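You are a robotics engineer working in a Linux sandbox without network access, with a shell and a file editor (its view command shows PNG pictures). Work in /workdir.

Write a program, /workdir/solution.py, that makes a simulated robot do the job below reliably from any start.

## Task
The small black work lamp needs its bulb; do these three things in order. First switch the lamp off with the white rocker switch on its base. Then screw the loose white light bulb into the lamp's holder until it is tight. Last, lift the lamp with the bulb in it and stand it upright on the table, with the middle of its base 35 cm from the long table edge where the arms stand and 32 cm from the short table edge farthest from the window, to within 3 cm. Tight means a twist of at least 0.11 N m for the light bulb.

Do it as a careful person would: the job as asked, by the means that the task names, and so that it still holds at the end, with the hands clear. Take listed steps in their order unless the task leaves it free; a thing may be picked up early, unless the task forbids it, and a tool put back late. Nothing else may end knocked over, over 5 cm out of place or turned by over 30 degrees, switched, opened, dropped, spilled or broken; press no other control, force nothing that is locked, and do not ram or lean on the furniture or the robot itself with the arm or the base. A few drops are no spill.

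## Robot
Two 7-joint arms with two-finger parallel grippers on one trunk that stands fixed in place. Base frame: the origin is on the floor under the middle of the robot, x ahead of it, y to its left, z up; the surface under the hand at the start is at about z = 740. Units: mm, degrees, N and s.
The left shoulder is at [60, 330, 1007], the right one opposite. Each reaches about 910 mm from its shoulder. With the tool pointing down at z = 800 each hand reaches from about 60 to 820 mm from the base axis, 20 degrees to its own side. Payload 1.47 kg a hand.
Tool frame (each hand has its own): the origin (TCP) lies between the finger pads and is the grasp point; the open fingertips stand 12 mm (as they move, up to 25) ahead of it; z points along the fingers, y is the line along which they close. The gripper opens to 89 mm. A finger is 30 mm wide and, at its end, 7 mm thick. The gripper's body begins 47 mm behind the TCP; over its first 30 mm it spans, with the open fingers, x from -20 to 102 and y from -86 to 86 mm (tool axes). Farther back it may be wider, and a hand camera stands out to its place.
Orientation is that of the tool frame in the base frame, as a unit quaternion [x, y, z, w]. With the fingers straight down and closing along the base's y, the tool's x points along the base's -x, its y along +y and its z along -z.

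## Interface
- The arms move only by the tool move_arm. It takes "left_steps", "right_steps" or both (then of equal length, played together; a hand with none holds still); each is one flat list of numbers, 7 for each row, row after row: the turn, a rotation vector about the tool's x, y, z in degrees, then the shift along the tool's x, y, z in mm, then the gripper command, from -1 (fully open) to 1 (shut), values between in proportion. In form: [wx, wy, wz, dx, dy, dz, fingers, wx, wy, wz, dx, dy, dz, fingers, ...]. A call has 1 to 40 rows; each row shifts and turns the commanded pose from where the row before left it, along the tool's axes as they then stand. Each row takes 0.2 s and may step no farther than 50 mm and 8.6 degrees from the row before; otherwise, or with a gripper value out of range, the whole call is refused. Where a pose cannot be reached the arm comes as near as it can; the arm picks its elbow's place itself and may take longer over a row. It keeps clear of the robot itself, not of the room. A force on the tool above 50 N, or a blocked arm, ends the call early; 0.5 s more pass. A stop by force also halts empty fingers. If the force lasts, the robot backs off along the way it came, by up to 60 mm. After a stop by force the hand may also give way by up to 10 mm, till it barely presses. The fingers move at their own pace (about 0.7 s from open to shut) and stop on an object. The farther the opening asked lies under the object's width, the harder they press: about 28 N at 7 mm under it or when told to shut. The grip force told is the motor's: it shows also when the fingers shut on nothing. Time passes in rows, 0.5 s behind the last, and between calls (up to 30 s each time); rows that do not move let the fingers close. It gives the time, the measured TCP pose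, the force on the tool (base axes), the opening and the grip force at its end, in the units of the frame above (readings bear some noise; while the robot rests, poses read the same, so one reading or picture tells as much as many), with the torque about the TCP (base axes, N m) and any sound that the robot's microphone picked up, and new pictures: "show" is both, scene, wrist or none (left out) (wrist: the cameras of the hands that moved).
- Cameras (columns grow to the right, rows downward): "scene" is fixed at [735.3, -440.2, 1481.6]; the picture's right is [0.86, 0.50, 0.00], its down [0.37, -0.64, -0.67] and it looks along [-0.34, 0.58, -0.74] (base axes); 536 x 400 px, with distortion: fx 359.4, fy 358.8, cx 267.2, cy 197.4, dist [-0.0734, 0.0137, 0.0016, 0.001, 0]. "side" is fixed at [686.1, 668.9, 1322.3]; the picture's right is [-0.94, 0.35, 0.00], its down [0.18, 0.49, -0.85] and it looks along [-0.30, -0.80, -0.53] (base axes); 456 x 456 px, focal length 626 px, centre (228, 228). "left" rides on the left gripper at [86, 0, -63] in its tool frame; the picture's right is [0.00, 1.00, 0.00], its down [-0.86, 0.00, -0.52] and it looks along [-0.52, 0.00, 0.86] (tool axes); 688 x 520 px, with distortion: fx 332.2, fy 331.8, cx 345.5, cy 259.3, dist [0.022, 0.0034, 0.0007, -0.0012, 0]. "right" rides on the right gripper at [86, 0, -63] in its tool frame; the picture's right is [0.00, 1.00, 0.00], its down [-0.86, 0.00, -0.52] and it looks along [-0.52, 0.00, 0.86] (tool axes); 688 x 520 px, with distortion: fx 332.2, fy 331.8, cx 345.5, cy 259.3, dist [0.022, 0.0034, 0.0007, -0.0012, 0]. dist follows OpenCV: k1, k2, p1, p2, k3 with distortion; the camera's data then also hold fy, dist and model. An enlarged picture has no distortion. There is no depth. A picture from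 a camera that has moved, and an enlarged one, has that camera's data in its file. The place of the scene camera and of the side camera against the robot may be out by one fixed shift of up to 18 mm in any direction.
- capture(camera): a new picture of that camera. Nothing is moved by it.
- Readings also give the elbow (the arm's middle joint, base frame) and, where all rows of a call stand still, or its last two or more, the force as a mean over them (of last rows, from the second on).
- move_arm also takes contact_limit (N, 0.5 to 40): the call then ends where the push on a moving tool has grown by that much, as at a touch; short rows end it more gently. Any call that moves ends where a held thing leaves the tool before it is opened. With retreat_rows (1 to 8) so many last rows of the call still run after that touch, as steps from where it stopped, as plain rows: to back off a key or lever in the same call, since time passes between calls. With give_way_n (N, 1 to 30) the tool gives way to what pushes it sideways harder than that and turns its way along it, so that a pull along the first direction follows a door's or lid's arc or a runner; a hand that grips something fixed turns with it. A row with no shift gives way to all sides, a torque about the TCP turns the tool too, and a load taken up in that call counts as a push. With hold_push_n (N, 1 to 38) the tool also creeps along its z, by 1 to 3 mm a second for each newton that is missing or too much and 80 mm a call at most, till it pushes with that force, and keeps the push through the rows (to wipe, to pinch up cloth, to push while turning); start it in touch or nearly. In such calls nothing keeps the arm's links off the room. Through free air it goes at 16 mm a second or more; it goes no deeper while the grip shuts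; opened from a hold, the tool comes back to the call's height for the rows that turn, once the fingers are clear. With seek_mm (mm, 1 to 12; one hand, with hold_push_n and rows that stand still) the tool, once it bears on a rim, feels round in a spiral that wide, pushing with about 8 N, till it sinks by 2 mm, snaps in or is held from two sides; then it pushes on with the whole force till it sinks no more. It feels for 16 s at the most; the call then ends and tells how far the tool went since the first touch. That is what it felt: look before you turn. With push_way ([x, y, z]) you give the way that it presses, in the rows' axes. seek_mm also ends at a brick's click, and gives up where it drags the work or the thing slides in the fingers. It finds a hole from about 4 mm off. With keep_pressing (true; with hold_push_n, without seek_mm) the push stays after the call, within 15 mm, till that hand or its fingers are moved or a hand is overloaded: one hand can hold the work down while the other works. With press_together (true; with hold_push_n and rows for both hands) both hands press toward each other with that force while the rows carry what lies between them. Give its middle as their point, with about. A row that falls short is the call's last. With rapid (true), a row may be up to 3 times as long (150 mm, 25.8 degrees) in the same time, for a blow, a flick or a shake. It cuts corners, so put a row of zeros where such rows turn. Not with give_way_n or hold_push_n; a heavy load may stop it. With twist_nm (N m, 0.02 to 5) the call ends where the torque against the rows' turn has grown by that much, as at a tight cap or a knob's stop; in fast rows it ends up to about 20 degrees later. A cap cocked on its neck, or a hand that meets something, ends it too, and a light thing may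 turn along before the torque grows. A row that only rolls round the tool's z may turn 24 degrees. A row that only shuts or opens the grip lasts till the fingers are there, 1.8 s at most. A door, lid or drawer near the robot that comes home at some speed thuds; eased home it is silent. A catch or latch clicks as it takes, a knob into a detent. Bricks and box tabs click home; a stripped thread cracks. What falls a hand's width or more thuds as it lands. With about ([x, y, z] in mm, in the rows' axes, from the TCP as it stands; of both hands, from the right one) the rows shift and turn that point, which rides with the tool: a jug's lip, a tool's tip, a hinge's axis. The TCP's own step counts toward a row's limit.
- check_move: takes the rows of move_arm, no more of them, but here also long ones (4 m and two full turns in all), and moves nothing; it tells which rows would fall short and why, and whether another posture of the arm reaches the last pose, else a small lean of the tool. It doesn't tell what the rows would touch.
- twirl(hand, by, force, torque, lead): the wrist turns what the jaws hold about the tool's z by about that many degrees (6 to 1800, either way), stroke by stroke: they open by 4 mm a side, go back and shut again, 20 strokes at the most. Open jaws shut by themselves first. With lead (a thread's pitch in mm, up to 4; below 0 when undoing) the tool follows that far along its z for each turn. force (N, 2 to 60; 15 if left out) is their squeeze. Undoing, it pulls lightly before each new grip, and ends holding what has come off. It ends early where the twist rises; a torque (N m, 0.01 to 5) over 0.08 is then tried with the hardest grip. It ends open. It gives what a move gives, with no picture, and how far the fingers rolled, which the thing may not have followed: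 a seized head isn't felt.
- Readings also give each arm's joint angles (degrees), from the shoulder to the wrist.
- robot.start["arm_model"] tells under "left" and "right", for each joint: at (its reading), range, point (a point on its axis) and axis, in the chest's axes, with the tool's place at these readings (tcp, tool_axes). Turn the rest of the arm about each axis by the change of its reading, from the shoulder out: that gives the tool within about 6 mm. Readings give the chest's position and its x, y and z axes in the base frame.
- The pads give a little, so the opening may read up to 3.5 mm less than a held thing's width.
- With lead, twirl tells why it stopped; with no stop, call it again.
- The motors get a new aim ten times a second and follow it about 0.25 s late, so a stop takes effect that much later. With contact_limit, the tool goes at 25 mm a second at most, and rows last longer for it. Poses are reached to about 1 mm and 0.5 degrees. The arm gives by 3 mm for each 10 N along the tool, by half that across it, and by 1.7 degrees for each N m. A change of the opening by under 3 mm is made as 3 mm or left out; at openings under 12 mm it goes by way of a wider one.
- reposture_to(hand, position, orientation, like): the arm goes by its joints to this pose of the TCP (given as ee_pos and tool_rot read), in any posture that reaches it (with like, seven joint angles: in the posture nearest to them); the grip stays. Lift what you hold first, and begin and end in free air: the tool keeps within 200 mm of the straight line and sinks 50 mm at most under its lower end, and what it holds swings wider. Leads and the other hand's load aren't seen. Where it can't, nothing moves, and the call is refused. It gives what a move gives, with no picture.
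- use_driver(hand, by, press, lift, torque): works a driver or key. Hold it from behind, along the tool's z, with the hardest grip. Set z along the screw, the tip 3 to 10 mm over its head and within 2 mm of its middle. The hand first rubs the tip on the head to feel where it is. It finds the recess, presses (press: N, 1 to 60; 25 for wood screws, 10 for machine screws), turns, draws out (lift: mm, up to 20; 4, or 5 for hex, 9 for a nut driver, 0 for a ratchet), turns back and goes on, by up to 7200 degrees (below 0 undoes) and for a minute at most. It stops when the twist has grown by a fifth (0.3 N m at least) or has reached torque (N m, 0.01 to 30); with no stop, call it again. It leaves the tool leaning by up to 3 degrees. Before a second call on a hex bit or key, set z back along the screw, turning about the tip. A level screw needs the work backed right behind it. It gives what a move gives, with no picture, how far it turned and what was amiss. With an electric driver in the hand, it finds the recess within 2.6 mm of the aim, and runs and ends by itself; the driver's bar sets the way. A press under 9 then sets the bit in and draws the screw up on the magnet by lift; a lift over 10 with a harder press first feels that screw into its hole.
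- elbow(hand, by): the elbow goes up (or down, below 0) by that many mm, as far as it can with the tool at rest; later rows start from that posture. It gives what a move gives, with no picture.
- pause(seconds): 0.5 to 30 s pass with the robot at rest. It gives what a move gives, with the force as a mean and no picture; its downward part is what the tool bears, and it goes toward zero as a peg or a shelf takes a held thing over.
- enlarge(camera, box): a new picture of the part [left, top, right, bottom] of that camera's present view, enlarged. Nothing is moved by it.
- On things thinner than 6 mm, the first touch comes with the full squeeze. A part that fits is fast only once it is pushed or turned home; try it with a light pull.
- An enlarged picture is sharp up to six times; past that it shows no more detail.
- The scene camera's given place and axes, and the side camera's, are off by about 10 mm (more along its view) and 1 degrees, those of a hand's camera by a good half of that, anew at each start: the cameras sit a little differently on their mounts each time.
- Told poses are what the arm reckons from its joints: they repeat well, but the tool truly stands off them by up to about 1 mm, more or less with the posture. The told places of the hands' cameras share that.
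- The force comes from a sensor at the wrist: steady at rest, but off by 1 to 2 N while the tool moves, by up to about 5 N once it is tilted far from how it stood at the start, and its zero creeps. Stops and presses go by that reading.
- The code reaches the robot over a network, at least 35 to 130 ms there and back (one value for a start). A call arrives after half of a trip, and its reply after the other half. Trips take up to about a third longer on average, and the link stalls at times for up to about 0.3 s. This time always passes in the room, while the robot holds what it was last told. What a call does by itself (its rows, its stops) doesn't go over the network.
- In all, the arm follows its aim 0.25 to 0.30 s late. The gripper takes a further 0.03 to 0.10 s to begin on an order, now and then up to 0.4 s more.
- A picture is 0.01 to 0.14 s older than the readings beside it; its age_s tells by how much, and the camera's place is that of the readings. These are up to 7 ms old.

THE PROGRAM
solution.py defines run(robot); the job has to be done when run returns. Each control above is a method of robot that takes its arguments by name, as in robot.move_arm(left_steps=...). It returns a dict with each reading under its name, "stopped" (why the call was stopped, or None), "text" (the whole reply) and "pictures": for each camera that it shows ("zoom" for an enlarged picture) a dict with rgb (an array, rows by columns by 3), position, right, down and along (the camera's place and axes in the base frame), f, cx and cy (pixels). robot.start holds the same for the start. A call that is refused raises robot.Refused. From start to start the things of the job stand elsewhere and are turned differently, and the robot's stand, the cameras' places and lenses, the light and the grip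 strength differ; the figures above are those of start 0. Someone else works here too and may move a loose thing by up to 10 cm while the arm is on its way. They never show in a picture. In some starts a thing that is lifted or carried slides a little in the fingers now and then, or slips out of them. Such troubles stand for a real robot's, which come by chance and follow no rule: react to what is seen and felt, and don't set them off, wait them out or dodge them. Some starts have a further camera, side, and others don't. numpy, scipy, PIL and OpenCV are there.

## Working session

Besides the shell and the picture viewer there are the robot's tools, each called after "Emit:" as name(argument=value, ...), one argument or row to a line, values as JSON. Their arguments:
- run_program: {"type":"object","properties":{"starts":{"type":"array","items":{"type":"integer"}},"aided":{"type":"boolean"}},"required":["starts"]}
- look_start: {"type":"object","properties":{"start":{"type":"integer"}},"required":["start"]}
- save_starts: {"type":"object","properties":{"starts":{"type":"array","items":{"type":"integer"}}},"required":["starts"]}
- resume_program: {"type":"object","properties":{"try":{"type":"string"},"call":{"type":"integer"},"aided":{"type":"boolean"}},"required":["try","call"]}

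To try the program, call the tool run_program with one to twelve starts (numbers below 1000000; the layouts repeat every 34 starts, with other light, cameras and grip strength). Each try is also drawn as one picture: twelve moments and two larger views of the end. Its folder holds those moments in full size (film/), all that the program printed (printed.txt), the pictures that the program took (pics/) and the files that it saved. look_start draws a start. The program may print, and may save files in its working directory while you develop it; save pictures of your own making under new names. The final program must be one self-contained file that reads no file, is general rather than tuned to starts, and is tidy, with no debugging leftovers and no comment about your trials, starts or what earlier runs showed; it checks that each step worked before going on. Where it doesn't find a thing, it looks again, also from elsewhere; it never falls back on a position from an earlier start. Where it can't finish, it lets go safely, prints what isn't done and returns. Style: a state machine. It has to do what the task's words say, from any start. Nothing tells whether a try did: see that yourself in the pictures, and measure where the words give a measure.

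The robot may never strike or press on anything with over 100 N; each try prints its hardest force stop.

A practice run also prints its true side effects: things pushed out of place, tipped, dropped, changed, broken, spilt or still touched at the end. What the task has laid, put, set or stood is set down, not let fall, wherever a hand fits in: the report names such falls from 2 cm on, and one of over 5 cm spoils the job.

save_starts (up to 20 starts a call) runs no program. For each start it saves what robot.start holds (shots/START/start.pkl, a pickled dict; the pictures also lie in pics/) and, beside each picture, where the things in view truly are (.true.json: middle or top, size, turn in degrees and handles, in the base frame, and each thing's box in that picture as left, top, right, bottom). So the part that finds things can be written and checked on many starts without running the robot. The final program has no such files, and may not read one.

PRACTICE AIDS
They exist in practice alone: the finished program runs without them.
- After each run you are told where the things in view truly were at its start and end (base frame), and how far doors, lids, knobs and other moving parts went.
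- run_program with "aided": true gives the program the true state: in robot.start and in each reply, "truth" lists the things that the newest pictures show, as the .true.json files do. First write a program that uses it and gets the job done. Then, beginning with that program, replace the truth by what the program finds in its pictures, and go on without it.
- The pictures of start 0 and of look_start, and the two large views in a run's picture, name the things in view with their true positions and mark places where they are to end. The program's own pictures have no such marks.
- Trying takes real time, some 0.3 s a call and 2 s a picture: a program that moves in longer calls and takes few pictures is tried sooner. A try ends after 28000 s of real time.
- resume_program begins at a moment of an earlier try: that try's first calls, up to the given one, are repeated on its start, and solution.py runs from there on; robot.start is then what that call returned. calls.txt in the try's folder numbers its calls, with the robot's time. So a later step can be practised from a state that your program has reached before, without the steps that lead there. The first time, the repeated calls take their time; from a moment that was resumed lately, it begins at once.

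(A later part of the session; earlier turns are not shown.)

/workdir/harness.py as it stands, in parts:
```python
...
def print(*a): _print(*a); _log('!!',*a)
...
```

```bash
cd /workdir && cp final_a.py solution.py && md5sum solution.py runs/042_start546390/solution.py && python -c "import solution; print(solution.run)"
```

```text
957ce19966ac25fb86d11d97a348a487  solution.py
957ce19966ac25fb86d11d97a348a487  runs/042_start546390/solution.py
<function run at 0x7f82778ffa60>
```

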